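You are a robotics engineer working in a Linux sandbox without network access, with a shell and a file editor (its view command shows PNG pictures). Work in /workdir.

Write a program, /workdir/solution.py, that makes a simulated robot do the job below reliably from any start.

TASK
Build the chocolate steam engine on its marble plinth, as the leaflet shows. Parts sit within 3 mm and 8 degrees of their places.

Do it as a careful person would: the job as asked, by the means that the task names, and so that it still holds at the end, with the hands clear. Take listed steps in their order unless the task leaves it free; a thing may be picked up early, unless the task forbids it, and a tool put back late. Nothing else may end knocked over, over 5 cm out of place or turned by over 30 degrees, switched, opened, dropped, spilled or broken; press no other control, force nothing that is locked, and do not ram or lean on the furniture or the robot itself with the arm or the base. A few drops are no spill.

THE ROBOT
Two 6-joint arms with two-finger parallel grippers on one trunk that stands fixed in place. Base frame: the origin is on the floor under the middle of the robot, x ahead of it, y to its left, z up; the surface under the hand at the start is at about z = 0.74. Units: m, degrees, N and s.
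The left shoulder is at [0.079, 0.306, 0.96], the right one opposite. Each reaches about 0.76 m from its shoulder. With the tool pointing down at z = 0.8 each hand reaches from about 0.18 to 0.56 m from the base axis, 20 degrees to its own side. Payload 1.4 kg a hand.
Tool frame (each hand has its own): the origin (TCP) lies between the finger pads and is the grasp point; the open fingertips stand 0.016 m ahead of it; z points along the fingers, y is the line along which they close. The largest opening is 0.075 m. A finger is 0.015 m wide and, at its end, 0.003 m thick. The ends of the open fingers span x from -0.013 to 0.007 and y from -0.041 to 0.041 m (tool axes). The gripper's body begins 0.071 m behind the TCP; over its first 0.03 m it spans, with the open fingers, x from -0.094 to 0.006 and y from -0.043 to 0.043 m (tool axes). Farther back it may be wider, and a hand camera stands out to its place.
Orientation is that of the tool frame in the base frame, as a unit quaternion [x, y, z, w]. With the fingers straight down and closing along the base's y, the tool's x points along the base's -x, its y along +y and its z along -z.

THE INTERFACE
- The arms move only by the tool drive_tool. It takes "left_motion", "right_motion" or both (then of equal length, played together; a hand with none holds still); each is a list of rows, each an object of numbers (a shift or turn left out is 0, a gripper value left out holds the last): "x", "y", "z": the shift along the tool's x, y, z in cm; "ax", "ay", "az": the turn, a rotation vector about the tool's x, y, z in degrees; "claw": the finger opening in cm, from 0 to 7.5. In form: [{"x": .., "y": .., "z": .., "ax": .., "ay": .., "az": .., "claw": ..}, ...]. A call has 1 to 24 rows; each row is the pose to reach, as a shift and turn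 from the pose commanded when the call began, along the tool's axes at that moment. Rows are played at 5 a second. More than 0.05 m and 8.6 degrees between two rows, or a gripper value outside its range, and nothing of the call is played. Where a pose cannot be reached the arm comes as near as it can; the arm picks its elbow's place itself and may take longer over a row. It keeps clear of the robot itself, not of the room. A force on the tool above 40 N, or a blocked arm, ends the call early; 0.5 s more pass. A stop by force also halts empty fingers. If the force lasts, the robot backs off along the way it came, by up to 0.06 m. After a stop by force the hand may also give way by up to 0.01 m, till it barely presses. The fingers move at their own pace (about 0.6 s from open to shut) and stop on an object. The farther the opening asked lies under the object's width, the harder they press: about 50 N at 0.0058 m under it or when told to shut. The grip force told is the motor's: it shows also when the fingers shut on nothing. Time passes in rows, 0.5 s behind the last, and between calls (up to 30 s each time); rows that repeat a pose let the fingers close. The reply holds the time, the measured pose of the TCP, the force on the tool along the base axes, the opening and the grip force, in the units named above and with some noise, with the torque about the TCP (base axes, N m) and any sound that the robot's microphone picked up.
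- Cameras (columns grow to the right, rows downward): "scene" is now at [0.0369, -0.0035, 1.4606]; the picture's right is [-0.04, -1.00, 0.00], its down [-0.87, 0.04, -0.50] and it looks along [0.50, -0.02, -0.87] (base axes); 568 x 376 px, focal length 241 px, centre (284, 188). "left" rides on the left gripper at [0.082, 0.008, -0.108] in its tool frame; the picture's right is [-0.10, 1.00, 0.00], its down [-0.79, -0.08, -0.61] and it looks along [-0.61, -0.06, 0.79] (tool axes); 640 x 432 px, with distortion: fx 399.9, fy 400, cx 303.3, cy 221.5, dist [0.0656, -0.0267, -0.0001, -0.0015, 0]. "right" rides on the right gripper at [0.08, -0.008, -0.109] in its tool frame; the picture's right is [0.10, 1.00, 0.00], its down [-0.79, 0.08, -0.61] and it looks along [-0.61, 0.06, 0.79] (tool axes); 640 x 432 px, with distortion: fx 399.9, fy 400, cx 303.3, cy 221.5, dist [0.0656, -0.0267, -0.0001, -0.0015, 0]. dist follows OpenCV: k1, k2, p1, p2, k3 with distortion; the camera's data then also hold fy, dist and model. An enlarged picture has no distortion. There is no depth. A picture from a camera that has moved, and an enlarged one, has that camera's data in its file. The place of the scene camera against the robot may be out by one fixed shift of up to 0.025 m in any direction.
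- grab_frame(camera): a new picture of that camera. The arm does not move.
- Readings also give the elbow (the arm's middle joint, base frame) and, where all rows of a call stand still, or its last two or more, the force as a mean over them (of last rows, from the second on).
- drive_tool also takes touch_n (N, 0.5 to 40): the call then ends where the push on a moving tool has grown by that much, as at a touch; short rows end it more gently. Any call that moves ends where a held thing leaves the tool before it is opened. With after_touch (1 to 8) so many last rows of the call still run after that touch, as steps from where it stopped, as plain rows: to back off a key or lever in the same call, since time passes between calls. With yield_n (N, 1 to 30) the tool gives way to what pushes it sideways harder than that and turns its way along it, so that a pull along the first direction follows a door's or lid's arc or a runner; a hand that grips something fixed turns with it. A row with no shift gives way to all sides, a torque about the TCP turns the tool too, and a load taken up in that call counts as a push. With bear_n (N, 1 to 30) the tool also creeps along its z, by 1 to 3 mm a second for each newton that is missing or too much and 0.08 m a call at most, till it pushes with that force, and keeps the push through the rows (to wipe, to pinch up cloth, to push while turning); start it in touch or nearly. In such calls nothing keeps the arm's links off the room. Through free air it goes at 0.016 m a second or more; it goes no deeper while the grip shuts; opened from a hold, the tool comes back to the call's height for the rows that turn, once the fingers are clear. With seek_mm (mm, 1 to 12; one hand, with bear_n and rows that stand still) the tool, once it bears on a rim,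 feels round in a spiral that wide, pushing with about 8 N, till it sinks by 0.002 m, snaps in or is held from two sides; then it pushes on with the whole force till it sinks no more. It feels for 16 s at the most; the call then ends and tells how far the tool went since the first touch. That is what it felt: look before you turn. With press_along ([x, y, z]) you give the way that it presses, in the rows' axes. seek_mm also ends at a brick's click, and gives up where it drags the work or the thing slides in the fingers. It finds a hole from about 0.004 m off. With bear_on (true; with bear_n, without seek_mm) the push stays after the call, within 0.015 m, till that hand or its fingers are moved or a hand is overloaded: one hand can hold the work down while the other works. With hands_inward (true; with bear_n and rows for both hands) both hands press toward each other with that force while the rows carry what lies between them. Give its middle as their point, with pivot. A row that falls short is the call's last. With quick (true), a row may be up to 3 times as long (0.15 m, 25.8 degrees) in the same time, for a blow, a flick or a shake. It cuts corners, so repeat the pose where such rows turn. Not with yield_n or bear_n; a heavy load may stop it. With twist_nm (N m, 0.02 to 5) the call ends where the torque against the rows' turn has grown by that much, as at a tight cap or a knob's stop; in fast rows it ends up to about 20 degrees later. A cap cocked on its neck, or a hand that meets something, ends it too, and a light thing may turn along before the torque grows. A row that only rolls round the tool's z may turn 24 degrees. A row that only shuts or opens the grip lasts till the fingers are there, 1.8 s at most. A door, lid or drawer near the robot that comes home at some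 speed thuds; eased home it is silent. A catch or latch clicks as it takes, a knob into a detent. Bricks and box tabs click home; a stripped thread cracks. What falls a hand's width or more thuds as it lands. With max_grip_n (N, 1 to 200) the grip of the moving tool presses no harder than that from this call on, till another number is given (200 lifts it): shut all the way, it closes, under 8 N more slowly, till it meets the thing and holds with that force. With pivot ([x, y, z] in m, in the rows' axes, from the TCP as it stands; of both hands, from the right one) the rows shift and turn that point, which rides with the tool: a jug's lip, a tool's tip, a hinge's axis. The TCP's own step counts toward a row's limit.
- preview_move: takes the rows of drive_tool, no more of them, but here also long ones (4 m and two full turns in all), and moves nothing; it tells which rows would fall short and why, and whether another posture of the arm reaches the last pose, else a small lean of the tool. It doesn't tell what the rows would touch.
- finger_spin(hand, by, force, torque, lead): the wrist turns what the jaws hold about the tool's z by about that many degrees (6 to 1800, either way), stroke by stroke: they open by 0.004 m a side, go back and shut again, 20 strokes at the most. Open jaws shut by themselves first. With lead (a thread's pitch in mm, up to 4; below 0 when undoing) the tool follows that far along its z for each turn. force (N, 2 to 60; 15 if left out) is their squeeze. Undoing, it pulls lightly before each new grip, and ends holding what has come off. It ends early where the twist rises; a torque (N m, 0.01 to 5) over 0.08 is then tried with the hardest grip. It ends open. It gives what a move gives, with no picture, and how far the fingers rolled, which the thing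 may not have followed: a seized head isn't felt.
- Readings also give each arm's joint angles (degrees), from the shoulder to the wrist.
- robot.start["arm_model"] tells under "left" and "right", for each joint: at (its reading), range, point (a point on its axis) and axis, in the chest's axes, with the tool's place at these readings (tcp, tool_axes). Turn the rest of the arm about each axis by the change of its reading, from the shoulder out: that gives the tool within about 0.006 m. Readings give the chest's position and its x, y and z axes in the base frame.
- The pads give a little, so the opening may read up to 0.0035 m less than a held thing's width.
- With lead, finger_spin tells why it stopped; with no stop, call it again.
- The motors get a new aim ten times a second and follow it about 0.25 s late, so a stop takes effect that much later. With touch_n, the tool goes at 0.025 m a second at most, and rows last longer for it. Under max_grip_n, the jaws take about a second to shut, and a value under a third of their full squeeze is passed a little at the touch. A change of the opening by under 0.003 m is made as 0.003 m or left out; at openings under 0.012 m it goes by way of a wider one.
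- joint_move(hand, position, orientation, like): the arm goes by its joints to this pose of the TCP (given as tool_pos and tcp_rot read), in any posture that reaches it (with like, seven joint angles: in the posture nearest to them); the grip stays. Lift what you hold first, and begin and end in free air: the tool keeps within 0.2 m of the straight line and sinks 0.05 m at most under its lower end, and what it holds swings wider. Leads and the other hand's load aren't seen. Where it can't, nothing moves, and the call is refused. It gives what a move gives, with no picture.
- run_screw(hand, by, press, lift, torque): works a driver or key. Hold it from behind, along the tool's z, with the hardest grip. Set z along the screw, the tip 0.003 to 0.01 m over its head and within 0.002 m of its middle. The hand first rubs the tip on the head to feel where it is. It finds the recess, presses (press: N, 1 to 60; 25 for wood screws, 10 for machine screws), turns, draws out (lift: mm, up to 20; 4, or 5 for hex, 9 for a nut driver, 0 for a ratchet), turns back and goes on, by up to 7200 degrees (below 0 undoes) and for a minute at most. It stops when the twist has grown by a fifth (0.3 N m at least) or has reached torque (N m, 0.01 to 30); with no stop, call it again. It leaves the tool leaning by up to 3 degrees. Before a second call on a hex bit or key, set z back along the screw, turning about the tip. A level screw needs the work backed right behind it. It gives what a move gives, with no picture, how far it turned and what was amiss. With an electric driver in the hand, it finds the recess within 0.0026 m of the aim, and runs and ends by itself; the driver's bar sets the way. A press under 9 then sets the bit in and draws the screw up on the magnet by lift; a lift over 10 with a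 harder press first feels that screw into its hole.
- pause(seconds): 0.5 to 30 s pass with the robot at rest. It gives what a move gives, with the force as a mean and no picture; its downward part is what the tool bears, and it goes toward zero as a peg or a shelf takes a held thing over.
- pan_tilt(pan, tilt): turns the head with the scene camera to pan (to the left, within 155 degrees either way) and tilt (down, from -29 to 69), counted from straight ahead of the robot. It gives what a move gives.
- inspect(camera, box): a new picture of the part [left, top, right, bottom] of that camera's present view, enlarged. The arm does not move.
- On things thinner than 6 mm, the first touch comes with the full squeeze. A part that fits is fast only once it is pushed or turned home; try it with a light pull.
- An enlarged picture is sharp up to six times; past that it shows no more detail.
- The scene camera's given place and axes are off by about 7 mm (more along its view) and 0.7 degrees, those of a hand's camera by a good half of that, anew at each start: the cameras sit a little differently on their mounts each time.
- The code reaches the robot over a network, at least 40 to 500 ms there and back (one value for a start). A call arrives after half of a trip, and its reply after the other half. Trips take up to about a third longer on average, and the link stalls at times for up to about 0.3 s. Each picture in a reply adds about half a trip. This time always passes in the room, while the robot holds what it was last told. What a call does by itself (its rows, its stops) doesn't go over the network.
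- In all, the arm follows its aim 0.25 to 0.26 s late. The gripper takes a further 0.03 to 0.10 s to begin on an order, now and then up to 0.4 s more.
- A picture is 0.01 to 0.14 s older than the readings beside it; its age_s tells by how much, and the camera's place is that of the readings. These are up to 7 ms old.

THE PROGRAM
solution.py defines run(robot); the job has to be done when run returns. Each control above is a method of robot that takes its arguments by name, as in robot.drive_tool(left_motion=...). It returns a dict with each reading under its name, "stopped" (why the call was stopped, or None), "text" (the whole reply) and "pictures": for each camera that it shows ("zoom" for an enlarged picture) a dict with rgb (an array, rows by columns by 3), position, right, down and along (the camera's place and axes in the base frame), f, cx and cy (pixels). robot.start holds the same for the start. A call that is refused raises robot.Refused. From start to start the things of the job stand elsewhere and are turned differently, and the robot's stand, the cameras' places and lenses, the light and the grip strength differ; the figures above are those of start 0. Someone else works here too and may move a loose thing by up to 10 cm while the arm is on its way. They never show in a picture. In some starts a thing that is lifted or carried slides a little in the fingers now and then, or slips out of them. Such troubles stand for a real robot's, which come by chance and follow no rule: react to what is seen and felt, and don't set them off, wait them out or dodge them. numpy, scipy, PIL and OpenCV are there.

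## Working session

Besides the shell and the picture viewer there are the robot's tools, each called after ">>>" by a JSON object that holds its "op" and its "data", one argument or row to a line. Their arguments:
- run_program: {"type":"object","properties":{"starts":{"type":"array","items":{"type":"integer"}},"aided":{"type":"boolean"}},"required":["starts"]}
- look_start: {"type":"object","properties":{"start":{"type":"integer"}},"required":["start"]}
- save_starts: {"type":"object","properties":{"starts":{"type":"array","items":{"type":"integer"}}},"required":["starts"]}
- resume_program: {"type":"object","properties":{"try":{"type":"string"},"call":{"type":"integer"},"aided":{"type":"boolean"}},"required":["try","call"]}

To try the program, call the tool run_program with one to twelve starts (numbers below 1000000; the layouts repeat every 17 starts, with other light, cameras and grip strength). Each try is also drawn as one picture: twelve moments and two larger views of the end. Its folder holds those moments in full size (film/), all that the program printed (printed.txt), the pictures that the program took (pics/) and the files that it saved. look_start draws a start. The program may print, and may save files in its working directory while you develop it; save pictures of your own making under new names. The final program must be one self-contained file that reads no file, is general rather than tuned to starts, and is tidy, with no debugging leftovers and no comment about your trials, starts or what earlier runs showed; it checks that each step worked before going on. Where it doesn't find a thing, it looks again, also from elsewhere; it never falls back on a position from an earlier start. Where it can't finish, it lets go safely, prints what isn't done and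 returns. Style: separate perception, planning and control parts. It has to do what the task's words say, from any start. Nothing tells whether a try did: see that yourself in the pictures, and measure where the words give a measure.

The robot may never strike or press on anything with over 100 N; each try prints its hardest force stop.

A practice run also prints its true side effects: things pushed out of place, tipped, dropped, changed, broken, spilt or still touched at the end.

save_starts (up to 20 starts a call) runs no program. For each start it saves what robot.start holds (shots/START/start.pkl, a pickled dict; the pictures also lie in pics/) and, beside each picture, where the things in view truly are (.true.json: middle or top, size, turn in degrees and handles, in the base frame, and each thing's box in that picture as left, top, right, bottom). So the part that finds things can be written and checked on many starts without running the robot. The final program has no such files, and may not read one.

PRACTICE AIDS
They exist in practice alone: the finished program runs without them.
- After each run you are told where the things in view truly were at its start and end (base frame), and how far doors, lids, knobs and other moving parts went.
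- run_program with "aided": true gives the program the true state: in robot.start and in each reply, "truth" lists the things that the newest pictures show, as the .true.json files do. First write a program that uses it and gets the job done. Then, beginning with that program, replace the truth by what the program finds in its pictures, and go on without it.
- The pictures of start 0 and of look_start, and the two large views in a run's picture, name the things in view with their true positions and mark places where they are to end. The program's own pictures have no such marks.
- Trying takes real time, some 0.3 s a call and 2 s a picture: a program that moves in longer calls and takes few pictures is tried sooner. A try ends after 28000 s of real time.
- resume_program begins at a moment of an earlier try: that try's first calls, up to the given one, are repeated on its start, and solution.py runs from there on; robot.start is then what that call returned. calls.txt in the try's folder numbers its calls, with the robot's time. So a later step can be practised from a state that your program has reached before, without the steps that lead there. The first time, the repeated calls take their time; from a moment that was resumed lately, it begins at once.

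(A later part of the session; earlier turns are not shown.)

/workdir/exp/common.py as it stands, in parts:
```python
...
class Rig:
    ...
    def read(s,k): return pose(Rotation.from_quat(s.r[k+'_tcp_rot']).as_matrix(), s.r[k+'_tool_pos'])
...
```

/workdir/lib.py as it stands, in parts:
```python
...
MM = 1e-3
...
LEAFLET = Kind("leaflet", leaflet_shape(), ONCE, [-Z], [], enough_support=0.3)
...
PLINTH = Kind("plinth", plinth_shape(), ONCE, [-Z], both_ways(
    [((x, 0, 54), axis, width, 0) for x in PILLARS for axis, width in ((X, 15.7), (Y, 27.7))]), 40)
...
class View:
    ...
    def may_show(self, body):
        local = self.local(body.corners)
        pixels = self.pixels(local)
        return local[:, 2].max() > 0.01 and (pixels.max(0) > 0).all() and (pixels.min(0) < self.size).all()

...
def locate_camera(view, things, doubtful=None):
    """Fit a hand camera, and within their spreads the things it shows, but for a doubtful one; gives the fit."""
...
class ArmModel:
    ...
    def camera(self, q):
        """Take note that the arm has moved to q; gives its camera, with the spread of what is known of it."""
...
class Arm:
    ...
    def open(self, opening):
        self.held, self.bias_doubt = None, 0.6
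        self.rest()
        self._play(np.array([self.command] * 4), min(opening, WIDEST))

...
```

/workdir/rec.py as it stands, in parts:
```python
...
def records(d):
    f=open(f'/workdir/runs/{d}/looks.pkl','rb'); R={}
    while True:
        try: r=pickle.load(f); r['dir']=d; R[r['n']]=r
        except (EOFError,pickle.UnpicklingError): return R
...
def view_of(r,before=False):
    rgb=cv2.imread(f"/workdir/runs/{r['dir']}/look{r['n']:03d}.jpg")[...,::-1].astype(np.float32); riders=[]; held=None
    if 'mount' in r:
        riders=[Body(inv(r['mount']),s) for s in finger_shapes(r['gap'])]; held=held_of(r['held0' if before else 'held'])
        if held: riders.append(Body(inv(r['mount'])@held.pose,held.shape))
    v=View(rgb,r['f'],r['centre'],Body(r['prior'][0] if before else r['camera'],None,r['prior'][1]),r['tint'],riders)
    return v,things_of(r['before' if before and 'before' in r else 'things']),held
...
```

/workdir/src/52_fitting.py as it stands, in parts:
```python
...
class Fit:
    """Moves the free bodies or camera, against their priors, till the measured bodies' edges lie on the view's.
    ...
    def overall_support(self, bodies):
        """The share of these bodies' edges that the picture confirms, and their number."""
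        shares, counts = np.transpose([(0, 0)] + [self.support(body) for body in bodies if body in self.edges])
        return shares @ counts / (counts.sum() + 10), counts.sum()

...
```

View /workdir/tmp/b.png

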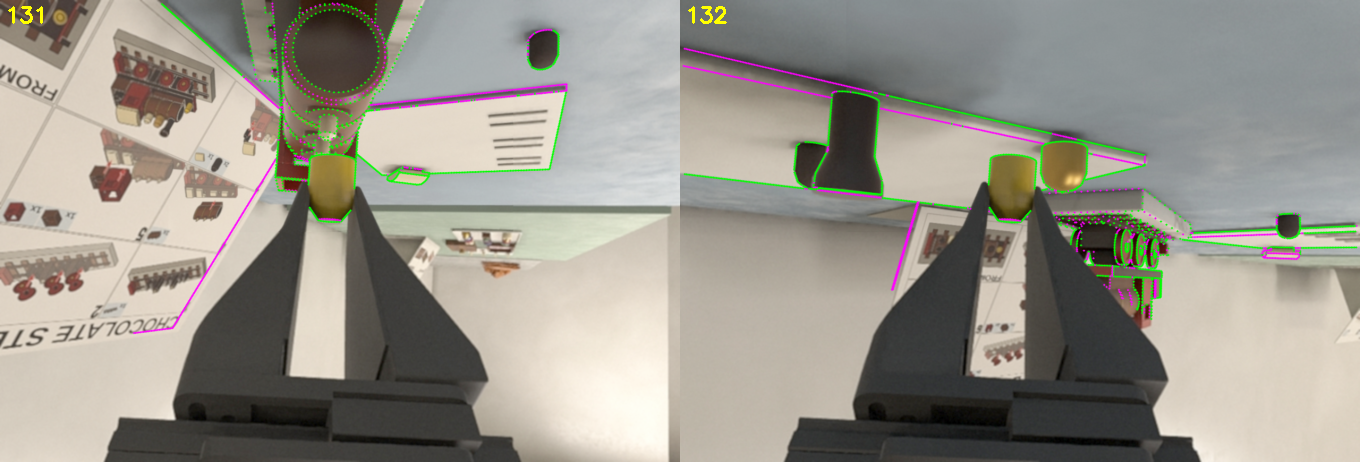

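```bash
cd /workdir && cat > tmp/t.py <<'E'
from rec import *
R=records('024_start4')
for n in (21,23,33,35,37):
    out=[]
    for mode in ('all','engine','noshift','near'):
        v,T,held=view_of(R[n],True); P=[t for t in T if t.kind is PLINTH or t.seat]; prior=v.camera.pose
        if mode=='all': fit=locate_camera(v,T)
        elif mode=='engine': fit=locate_camera(v,P)
        else:
            shown=[t for t in T if v.may_show(t)]; marks=[t for t in shown if t.kind is not LEAFLET] if mode=='noshift' else P
            fit=Fit(v,shown,marks,[v.camera]+marks,[],np.geomspace(8*MM,1.2*MM,4))
        out.append(f"{mode} {fit.overall_support(P)[0]:.2f}/{fit.overall_support(fit.edges)[0]:.2f} {(v.camera.pose-prior)[:3,3]*1e3}")
    print(n,np.sqrt(np.diag(v.camera.spread))*U,'\n   ',' | '.join(out))
E
python3 -c "exec(open('tmp/t.py').read())"; sed -n '1,/^class Fit/p' src/52_fitting.py | sed -n '6,112p'
```

```text
21 [1.8  1.87 1.76 0.34 0.31 0.34] 
    all 0.81/0.77 [ 0.57 -1.47  2.1 ] | engine 0.81/0.81 [ 0.45 -2.35  0.43] | noshift 0.80/0.83 [ 0.54 -3.04 -2.08] | near 0.81/0.81 [ 0.4  -2.34  0.43]
23 [0.72 0.94 0.7  0.12 0.11 0.13] 
    all 0.81/0.75 [-0.02  0.23  0.88] | engine 0.80/0.80 [0.04 0.43 0.6 ] | noshift 0.81/0.85 [-0.05 -0.15 -0.04] | near 0.82/0.82 [0.03 0.45 0.6 ]
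33 [1.86 1.89 1.69 0.33 0.32 0.34] 
    all 0.78/0.84 [-0.08 -0.34 -1.29] | engine 0.80/0.80 [-0.18 -0.66  0.47] | noshift 0.79/0.84 [-0.12 -0.35 -1.22] | near 0.80/0.80 [-0.17 -0.68  0.47]
35 [0.74 1.02 0.7  0.12 0.12 0.13] 
    all 0.76/0.84 [ 0.25 -0.59  0.26] | engine 0.74/0.74 [ 0.3  -0.42  0.72] | noshift 0.74/0.83 [ 0.24 -0.56  0.26] | near 0.76/0.76 [ 0.25 -0.4   0.72]
37 [0.94 1.05 0.85 0.17 0.16 0.18] 
    all 0.82/0.77 [0.07 0.08 3.49] | engine 0.80/0.80 [ 0.25 -0.53  0.13] | noshift 0.81/0.84 [ 0.17 -0.31 -0.36] | near 0.81/0.81 [ 0.17 -0.75  0.19]

SIZE_DOUBT = 0.2 * MM


class Edges:
    """Points on the edges of one body that a view should show, with the picture's edges found near them.

    swell holds the shares by which the body looks larger than its model along its three axes.
    """

    def __init__(self, view, body, bodies, reach, swell=0.0, most=300):
        self.view, self.body, self.swell = view, body, swell
        self._sample(bodies + view.placed_riders(), most)
        if len(self.points):
            self._search(int(min(reach * np.median(self.per_metre), 40)) + 3)

    def _sample(self, bodies, most):
        view, shape = self.view, self.body.shape
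        to_camera = inv(view.camera.pose) @ self.body.pose
        eye = inv(to_camera)[:3, 3]
        facing = np.einsum("ekj,ej->ek", shape.edge_normals, eye - shape.edge_ends[:, 0]) > 0
        ends = apply(to_camera, shape.edge_ends)
        ends = ends[((facing[:, 0] != facing[:, 1]) | (facing[:, 0] & shape.edge_sharp)) & (ends[..., 2].min(1) > 0.02)]
        run = np.diff(view.pixels(ends), axis=1)[:, 0]
        length = np.linalg.norm(run, axis=1)
        total = np.cumsum(length)
        marks = np.arange(1.5, length.sum(), 3.0)
        which = np.searchsorted(total, marks)
        share = np.stack([total[which] - marks, length[which] - total[which] + marks], 1) / ends[which, :, 2]
        local = np.einsum("ek,ekj->ej", share / share.sum(1, keepdims=True), ends[which])
        keep = np.flatnonzero(view.holds(view.pixels(local), 6))
        keep = keep[::len(keep) // (3 * most) + 1]
        depth = np.linalg.norm(local, axis=1)
        keep = keep[view.cast(view.pixels(local[keep]), bodies).nearness * (depth[keep] - 0.3 * MM) < 1]
        pixels, normals = view.pixels(local[keep]), unit(run[which[keep]]) @ np.array([[0, 1], [-1, 0]])
        beside = np.maximum(1.5, 0.4 * MM * view.f / local[keep, 2:])
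        one, other = [view.cast(pixels + s * beside * normals, bodies) for s in BOTH]
        own = bodies.index(self.body)
        covered = [(h.owner != own) & (h.nearness * (depth[keep] - 3 * MM) > 1) for h in (one, other)]
        differs = (one.material != other.material) | (np.sum(one.normal * other.normal, 1) < 0.76)
        good = differs & ((one.owner == own) | (other.owner == own)) & ~covered[0] & ~covered[1]
        keep = keep[good]
        self.points, self.pixels, self.normals = apply(inv(to_camera), local[keep]), pixels[good], normals[good]
        self.materials = np.stack([one.material[good], other.material[good]], 1)
        self.clear = self.materials[:, 0] != self.materials[:, 1]
        self.per_metre = view.f / local[keep, 2]

    def _search(self, reach):
        across = np.arange(-reach - 3, reach + 4)
        line = self.pixels[:, None] + across[:, None] * self.normals[:, None]
        tangent = self.normals[:, None, ::-1] * (1, -1)
        profile = sum(self.view.colours(line + s * tangent) for s in (-1.2, 0, 1.2)) / 3
        slope = np.linalg.norm(profile[:, 2:] - profile[:, :-2], axis=-1)
        before, here, after = slope[:, 1:-3], slope[:, 2:-2], slope[:, 3:-1]
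        peak = (here > before) & (here >= after) & (here > 3) & self.view.holds(line[:, 3:-3], 4)
        self.offsets = across[3:-3] + 0.5 * (before - after) / np.minimum(before - 2 * here + after, -1e-6) * peak
        self.strength = peak * here ** 2 / (here ** 2 + 10 ** 2) * self._plausible(profile)

    def _plausible(self, profile):
        """How well the colours on both sides of each place on the profiles suit the materials expected there."""
        like = np.take_along_axis(self.view.likeness(profile), self.materials[:, None], -1)
        before, after = like[:, :-6], like[:, 6:]
        change = np.maximum(before[..., 0] - after[..., 0], after[..., 1] - before[..., 1])
        crease = 0.4 * np.minimum(before[..., 0], after[..., 0])
        return 0.1 + 0.9 * np.where(self.clear[:, None], np.clip(2 * change, 0, 1), crease)

    def match(self, width):
        """Camera-frame points, their distance in pixels to the best edge within about width (m), and its weight."""
        points = self.points + self.swell * (self.points - self.body.shape.centre)
        local = apply(inv(self.view.camera.pose) @ self.body.pose, points)
        miss = np.sum((self.view.pixels(local) - self.pixels) * self.normals, 1)[:, None] - self.offsets
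        weight = self.strength * np.exp(-0.5 * (miss / np.maximum(width * self.per_metre, 1.2)[:, None]) ** 2)
        best = weight.argmax(1)[:, None]
        return local, np.take_along_axis(miss, best, 1)[:, 0], np.take_along_axis(weight, best, 1)[:, 0]

    def linearise(self, width):
        """Weighted residuals, and their derivatives by a step of the camera, one of the body, and its swell."""
        local, miss, weight = self.match(width)
        pull = np.column_stack([self.normals, -np.sum(self.normals * local[:, :2], 1) / local[:, 2]])
        pull *= self.per_metre[:, None]
        on_body = pull @ self.view.camera.pose[:3, :3].T @ self.body.pose[:3, :3]
        columns = np.column_stack([miss, -pull, -np.cross(local, pull), on_body, np.cross(self.points, on_body),
                                   on_body * (self.points - self.body.shape.centre)])
        weight = weight / (1 + (width * self.per_metre) ** 2)
        if width > 1.5 * MM:
            weight = weight * np.where(self.clear, 1, 0.3)
        return np.split(columns * np.sqrt(weight)[:, None], [1, 7, 13], 1)

    def support(self):
        """The share of the edges between two materials that the picture confirms, and their number."""
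        if not self.clear.any():
            return 0.0, 0
        return float(np.minimum(2 * self.match(0.5 * MM)[2][self.clear], 1).mean()), int(self.clear.sum())

    def crease_support(self):
        """How many more of the edges within one material the picture confirms than not, as a share of all edges."""
        if not len(self.points):
            return 0.0
        return float(np.sum(np.minimum(8 * self.match(0.5 * MM)[2][~self.clear], 2) - 1) / len(self.points))


def spin_lock(shape):
    """Information that keeps a fit from turning a round shape about its own axis."""
    axis = np.r_[0, 0, 0, shape.spin_axis] if shape and shape.spin_axis is not None else np.zeros(6)
    return np.outer(axis, axis) / (0.2 * DEG) ** 2
```

```bash
cd /workdir && wc -l src/*.py && cat src/10_geometry.py src/20_kinematics.py src/30_solids.py
```

```text
    87 src/10_geometry.py
    64 src/20_kinematics.py
   164 src/30_solids.py
   273 src/40_catalogue.py
   179 src/50_pictures.py
   182 src/52_fitting.py
   155 src/54_finding.py
   306 src/56_scene.py
   371 src/60_grasping.py
    88 src/62_paths.py
    70 src/64_sliding.py
   258 src/70_control.py
   513 src/80_task.py
  2710 total
import contextlib
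import functools
import itertools
from dataclasses import dataclass, field

import cv2
import numpy as np
from scipy.optimize import least_squares, linprog
from scipy.spatial.transform import Rotation

MM = 1e-3
DEG = np.pi / 180
X, Y, Z = np.eye(3)


# ======================================================================================
# Geometry
# ======================================================================================

def unit(v):
    v = np.asarray(v, float)
    return v / np.maximum(np.linalg.norm(v, axis=-1, keepdims=True), 1e-12)


def rot(vector):
    """Rotation matrix (or a stack of them) of a rotation vector."""
    return Rotation.from_rotvec(np.reshape(vector, (-1, 3))).as_matrix().reshape(np.shape(vector) + (3,))


def rotvec(R):
    return Rotation.from_matrix(np.reshape(R, (-1, 3, 3))).as_rotvec().reshape(np.shape(R)[:-1])


def pose(R=np.eye(3), p=(0, 0, 0)):
    """4 x 4 pose (or a stack of them) from rotation and position."""
    R, p = np.asarray(R, float), np.asarray(p, float)
    T = np.zeros(np.broadcast_shapes(R.shape[:-2], p.shape[:-1]) + (4, 4))
    T[..., :3, :3], T[..., :3, 3], T[..., 3, 3] = R, p, 1
    return T


def shift(p):
    return pose(p=p)


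def inv(T):
    Rt = np.swapaxes(T[..., :3, :3], -1, -2)
    return pose(Rt, -(Rt @ T[..., :3, 3:])[..., 0])


def apply(T, points):
    return np.asarray(points) @ np.swapaxes(T[..., :3, :3], -1, -2) + (T[:3, 3] if T.ndim == 2 else T[..., None, :3, 3])


def step_pose(d):
    """Pose of a small step: three shifts and a rotation vector."""
    return pose(rot(d[..., 3:]), d[..., :3])


def pose_step(T):
    return np.concatenate([T[..., :3, 3], rotvec(T[..., :3, :3])], -1)


def turn_between(a, b):
    """The smallest rotation that takes direction a to direction b."""
    a, b = unit(a), unit(b)
    axis = np.cross(a, b)
    if np.linalg.norm(axis) < 1e-9 and a @ b < 0:
        axis = np.cross(a, X if abs(a[0]) < 0.9 else Y) * 1e-9
    return rot(unit(axis) * np.arctan2(np.linalg.norm(axis), a @ b))


def angle_between(a, b):
    return np.arccos(np.clip(np.sum(unit(a) * unit(b), -1), -1, 1))


def pose_gap(A, B):
    """Distance and angle between two poses."""
    d = pose_step(inv(A) @ B)
    return np.linalg.norm(d[..., :3], axis=-1), np.linalg.norm(d[..., 3:], axis=-1)


def blend(A, B, share):
    """Poses on the straight way from A to B."""
    share = np.asarray(share, float)[..., None]
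    turn = rotvec(A[:3, :3].T @ B[:3, :3])
    return pose(A[:3, :3] @ rot(share * turn), A[:3, 3] + share * (B[:3, 3] - A[:3, 3]))


# ======================================================================================
# Arm kinematics
# ======================================================================================

SIDES = ("left", "right")
ARM_BASE = {"left": np.array([0.06, 0.3, 0.96]), "right": np.array([0.06, -0.3, 0.96])}
SHOULDER_OUT, UPPER_ARM, FOREARM, WRIST_LINK = 0.02, 0.264, np.array([0.245, 0, 0.06]), 0.074
WRIST_TO_TCP = np.array([0.044, 0, 0.1663])
TOOL_AT_ZERO = np.array([[0, 0, 1], [0, 1, 0], [-1, 0, 0]], float)
# base yaw, shoulder, elbow, wrist pitch, wrist yaw, roll
JOINT_LOW = np.array([-140, -88, -90, -88, -88, -118]) * DEG
JOINT_HIGH = np.array([140, 118, 175, 88, 88, 118]) * DEG


def within_limits(q, margin):
    """The nearest joint angles that keep this margin from the limits, and a wider one from a straight elbow."""
    return np.clip(q, np.where(np.arange(6) == 2, 15 * DEG + 3 * margin, JOINT_LOW + margin), JOINT_HIGH - margin)


def arm_chain(side, q):
    """Shoulder, elbow, wrist and hand centre (..., 4, 3) and the tool pose at joint angles q."""
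    q = np.asarray(q, float)
    shape = q.shape[:-1]
    q = q.reshape(-1, 6)
    base = rot(q[:, :1] * Z)
    upper = base @ rot(q[:, 1:2] * Y)
    fore = upper @ rot((q[:, 2:3] - np.pi / 2) * Y)
    link = fore @ rot(q[:, 3:4] * Y)
    tool = link @ rot(q[:, 4:5] * Z) @ rot(q[:, 5:6] * X) @ TOOL_AT_ZERO
    steps = [ARM_BASE[side] + base @ X * SHOULDER_OUT, upper @ Z * UPPER_ARM, fore @ FOREARM, link @ X * WRIST_LINK]
    points = np.cumsum(np.stack(steps, 1), 1)
    return points.reshape(shape + (4, 3)), pose(tool, points[:, 3] + tool @ WRIST_TO_TCP).reshape(shape + (4, 4))


def forward(side, q):
    return arm_chain(side, q)[1]


def inverse(side, T):
    """Joint angles (elbow up) for tool poses, and the room left to the nearest limit (negative: out of reach).

    Each millimetre left to the arm's full stretch counts as a degree of room.
    """
    shape = T.shape[:-2]
    T = T.reshape(-1, 4, 4)
    centre = T[:, :3, 3] - T[:, :3, :3] @ WRIST_TO_TCP - ARM_BASE[side]
    yaw = np.arctan2(centre[:, 1], centre[:, 0])
    M = rot(-yaw[:, None] * Z) @ T[:, :3, :3] @ TOOL_AT_ZERO.T
    pitch = np.arctan2(-M[:, 2, 0], M[:, 0, 0])
    out = np.hypot(centre[:, 0], centre[:, 1]) - SHOULDER_OUT - WRIST_LINK * np.cos(pitch)
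    up = centre[:, 2] + WRIST_LINK * np.sin(pitch)
    fore, crank = np.linalg.norm(FOREARM), np.arctan2(FOREARM[2], FOREARM[0])
    cos_bend = (out ** 2 + up ** 2 - UPPER_ARM ** 2 - fore ** 2) / (2 * UPPER_ARM * fore)
    bend = np.arccos(np.clip(cos_bend, -1, np.cos(4 * DEG)))
    shoulder = np.arctan2(out, up) - np.arctan2(fore * np.sin(bend), UPPER_ARM + fore * np.cos(bend))
    elbow = bend + crank
    wrist = (pitch - shoulder - elbow + 1.5 * np.pi) % (2 * np.pi) - np.pi
    q = np.stack([yaw, shoulder, elbow, wrist, np.arcsin(np.clip(M[:, 1, 0], -1, 1)),
                  np.arctan2(-M[:, 1, 2], M[:, 1, 1])], -1)
    stretch_left = (UPPER_ARM + fore - np.hypot(out, up)) / MM * DEG
    room = np.minimum(np.minimum(q - JOINT_LOW, JOINT_HIGH - q).min(-1), stretch_left)
    return q.reshape(shape + (6,)), room.reshape(shape)


# ======================================================================================
# Solid models: unions of convex pieces
# ======================================================================================

TABLE, WHITE, DARK, MILK, RED, CREAM, GOLD, YELLOW, GREY, UNKNOWN = range(10)


class Piece:
    """A convex solid through a stack of rings of equally many corners (given in mm)."""

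    def __init__(self, rings, material):
        rings = np.asarray(rings, float) * MM
        levels, n = rings.shape[:2]
        self.rings, self.material = rings, material
        self.corners = rings.reshape(-1, 3)
        self.low, self.high = self.corners.min(0), self.corners.max(0)
        self.centre = (self.low + self.high) / 2
        self.radius = np.linalg.norm(self.corners - self.centre, axis=1).max()
        after = np.roll(rings, -1, 1)
        sides = np.cross(after[1:] - rings[:-1], rings[1:] - after[:-1]).reshape(-1, 3)
        caps = np.cross(rings[[0, -1]], after[[0, -1]]).sum(1)
        anchors = np.vstack([rings[:-1].reshape(-1, 3), rings[[0, -1], 0]])
        normals = unit(np.vstack([sides, caps]))
        self.normals = normals * np.sign(np.sum(normals * (anchors - self.corners.mean(0)), 1))[:, None]
        self.offsets = (self.corners @ self.normals.T).max(0)
        corner = np.arange(levels * n).reshape(levels, n)
        face = np.vstack([np.full(n, len(sides)), corner[:-1], np.full(n, len(sides) + 1)])
        around = np.stack([corner, np.roll(corner, -1, 1), face[:-1], face[1:]], -1)
        along = np.stack([corner[:-1], corner[1:], corner[:-1], np.roll(corner[:-1], 1, 1)], -1)
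        edges = np.vstack([around.reshape(-1, 4), along.reshape(-1, 4)])
        self.edge_ends, self.edge_normals = self.corners[edges[:, :2]], self.normals[edges[:, 2:]]


def rectangle(x, y, z, inset=0.0):
    (x0, x1), (y0, y1) = [(a + inset, b - inset) for a, b in (x, y)]
    return [(x0, y0, z), (x1, y0, z), (x1, y1, z), (x0, y1, z)]


def span(middle, size):
    return middle - size / 2, middle + size / 2


def block(x, y, z, material, bevel=0.0):
    """A box over three ranges, its top edges bevelled."""
    rings = [rectangle(x, y, z[0]), rectangle(x, y, z[1] - bevel)]
    return Piece(rings + [rectangle(x, y, z[1], bevel)] * (bevel > 0), material)


def along_axis(points, axis):
    """Points given as (u, v, height), with the height laid along axis 0, 1 or 2."""
    return np.roll(points, axis + 1, -1)


def prism(outline, ends, axis, material):
    return Piece(along_axis([[(u, v, h) for u, v in outline] for h in ends], axis), material)


def turned(profile, material, at=(0, 0, 0), axis=2, n=24):
    """A solid of revolution through (height, radius) pairs."""
    angle = np.arange(n) * 2 * np.pi / n
    rings = [np.stack([r * np.cos(angle), r * np.sin(angle), np.full(n, h)], 1) for h, r in profile]
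    return Piece(along_axis(rings, axis) + np.array(at), material)


class Shape:
    """A rigid union of convex pieces; a round one has a spin axis through its origin."""

    def __init__(self, pieces, spin_axis=None):
        self.pieces, self.spin_axis = pieces, spin_axis
        self.corners = np.vstack([p.corners for p in pieces])
        self.low, self.high = self.corners.min(0), self.corners.max(0)
        self.centre = (self.low + self.high) / 2
        self.radius = np.linalg.norm(self.corners - self.centre, axis=1).max()
        self.centres, self.radii = np.array([p.centre for p in pieces]), np.array([p.radius for p in pieces])
        self.edge_ends = np.vstack([p.edge_ends for p in pieces])
        self.edge_normals = np.vstack([p.edge_normals for p in pieces])
        self.edge_sharp = np.sum(self.edge_normals[:, 0] * self.edge_normals[:, 1], 1) < np.cos(40 * DEG)

    def cast(self, origin, rays, hits, owner):
        """Enter into hits where these unit rays (in the shape's frame) meet the shape first."""
        towards = self.centres - origin
        reach = np.sqrt(np.maximum(np.sum(towards ** 2, 1) - self.radii ** 2, 0))
        near = towards @ rays.T >= np.where(reach > 0, reach, -np.inf)[:, None]
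        for k in np.flatnonzero(near.any(1)):
            piece, index = self.pieces[k], np.flatnonzero(near[k])
            gap = piece.offsets - piece.normals @ origin
            front = gap < 0
            if not front.any():
                continue
            nearness = (piece.normals / np.where(np.abs(gap) < 1e-9, 1e-9, gap)[:, None]) @ rays[index].T
            entry = nearness[front].min(0)
            met = (entry > nearness[~front].max(0)) & (entry > hits.nearness[index])
            index = index[met]
            hits.nearness[index], hits.material[index], hits.owner[index] = entry[met], piece.material, owner
            hits.normal[index] = piece.normals[front][nearness[front][:, met].argmin(0)]

    def distance(self, points, far):
        """Signed distance of points from the shape, never overstated, and cut off at far (one value a point)."""
        result = np.array(far, float)
        near = np.flatnonzero(np.maximum(self.low - points, points - self.high).max(1) < far)
        for piece in self.pieces if len(near) else ():
            to_box = np.maximum(piece.low - points[near], points[near] - piece.high)
            to_box = np.linalg.norm(np.maximum(to_box, 0), axis=1) + np.minimum(to_box.max(1), 0)
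            close = to_box < result[near]
            index = near[close]
            to_faces = (points[index] @ piece.normals.T - piece.offsets).max(1, initial=-1.0)
            result[index] = np.minimum(result[index], np.maximum(to_faces, to_box[close]))
        return result

    @functools.cache
    def surface_points(self, spacing):
        """Points about that far apart along the shape's edges."""
        share = np.linspace(0, 1, int(2 * self.radius / spacing) + 2)[:, None, None]
        points = (self.edge_ends[:, 0] * share + self.edge_ends[:, 1] * (1 - share)).reshape(-1, 3)
        return points[np.unique(np.round(points / spacing), axis=0, return_index=True)[1]]


def spread_of(shift_sd, turn_sd):
    """Covariance of a pose step from its standard deviations (one or three for each)."""
    return np.diag(np.concatenate([np.broadcast_to(shift_sd, 3), np.broadcast_to(turn_sd, 3)]) ** 2)


def spread_seen_from(T, spread):
    """The covariance of a frame's steps, as that of the steps of a pose T which rides in that frame."""
    back = inv(T)
    transfer = np.kron(np.eye(2), back[:3, :3])
    transfer[:3, 3:] = np.cross(back[:3, 3], back[:3, :3].T).T
    return transfer @ spread @ transfer.T


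@dataclass(eq=False)
class Body:
    """A pose with, unless it is a camera's, a shape; spread is the pose's covariance in its own axes."""
    pose: np.ndarray
    shape: Shape = None
    spread: np.ndarray = None

    @property
    def centre(self):
        return apply(self.pose, self.shape.centre)

    @property
    def corners(self):
        return apply(self.pose, self.shape.corners)


def merged_shape(bodies):
    """The shape of these bodies together, in the frame of the first."""
    return Shape([Piece(apply(inv(bodies[0].pose) @ body.pose, piece.rings) / MM, piece.material)
                  for body in bodies for piece in body.shape.pieces])


class Hits:
    """What a bundle of rays meets: one over the distance, material, index of the body and surface normal."""

    def __init__(self, origin, rays, bodies):
        n = len(rays)
        self.nearness, self.normal = np.zeros(n), np.zeros((n, 3))
        self.material, self.owner = np.full(n, UNKNOWN), np.full(n, -1)
        for index, body in enumerate(bodies):
            R = body.pose[:3, :3]
            body.shape.cast((origin - body.pose[:3, 3]) @ R, rays @ R, self, index)
```

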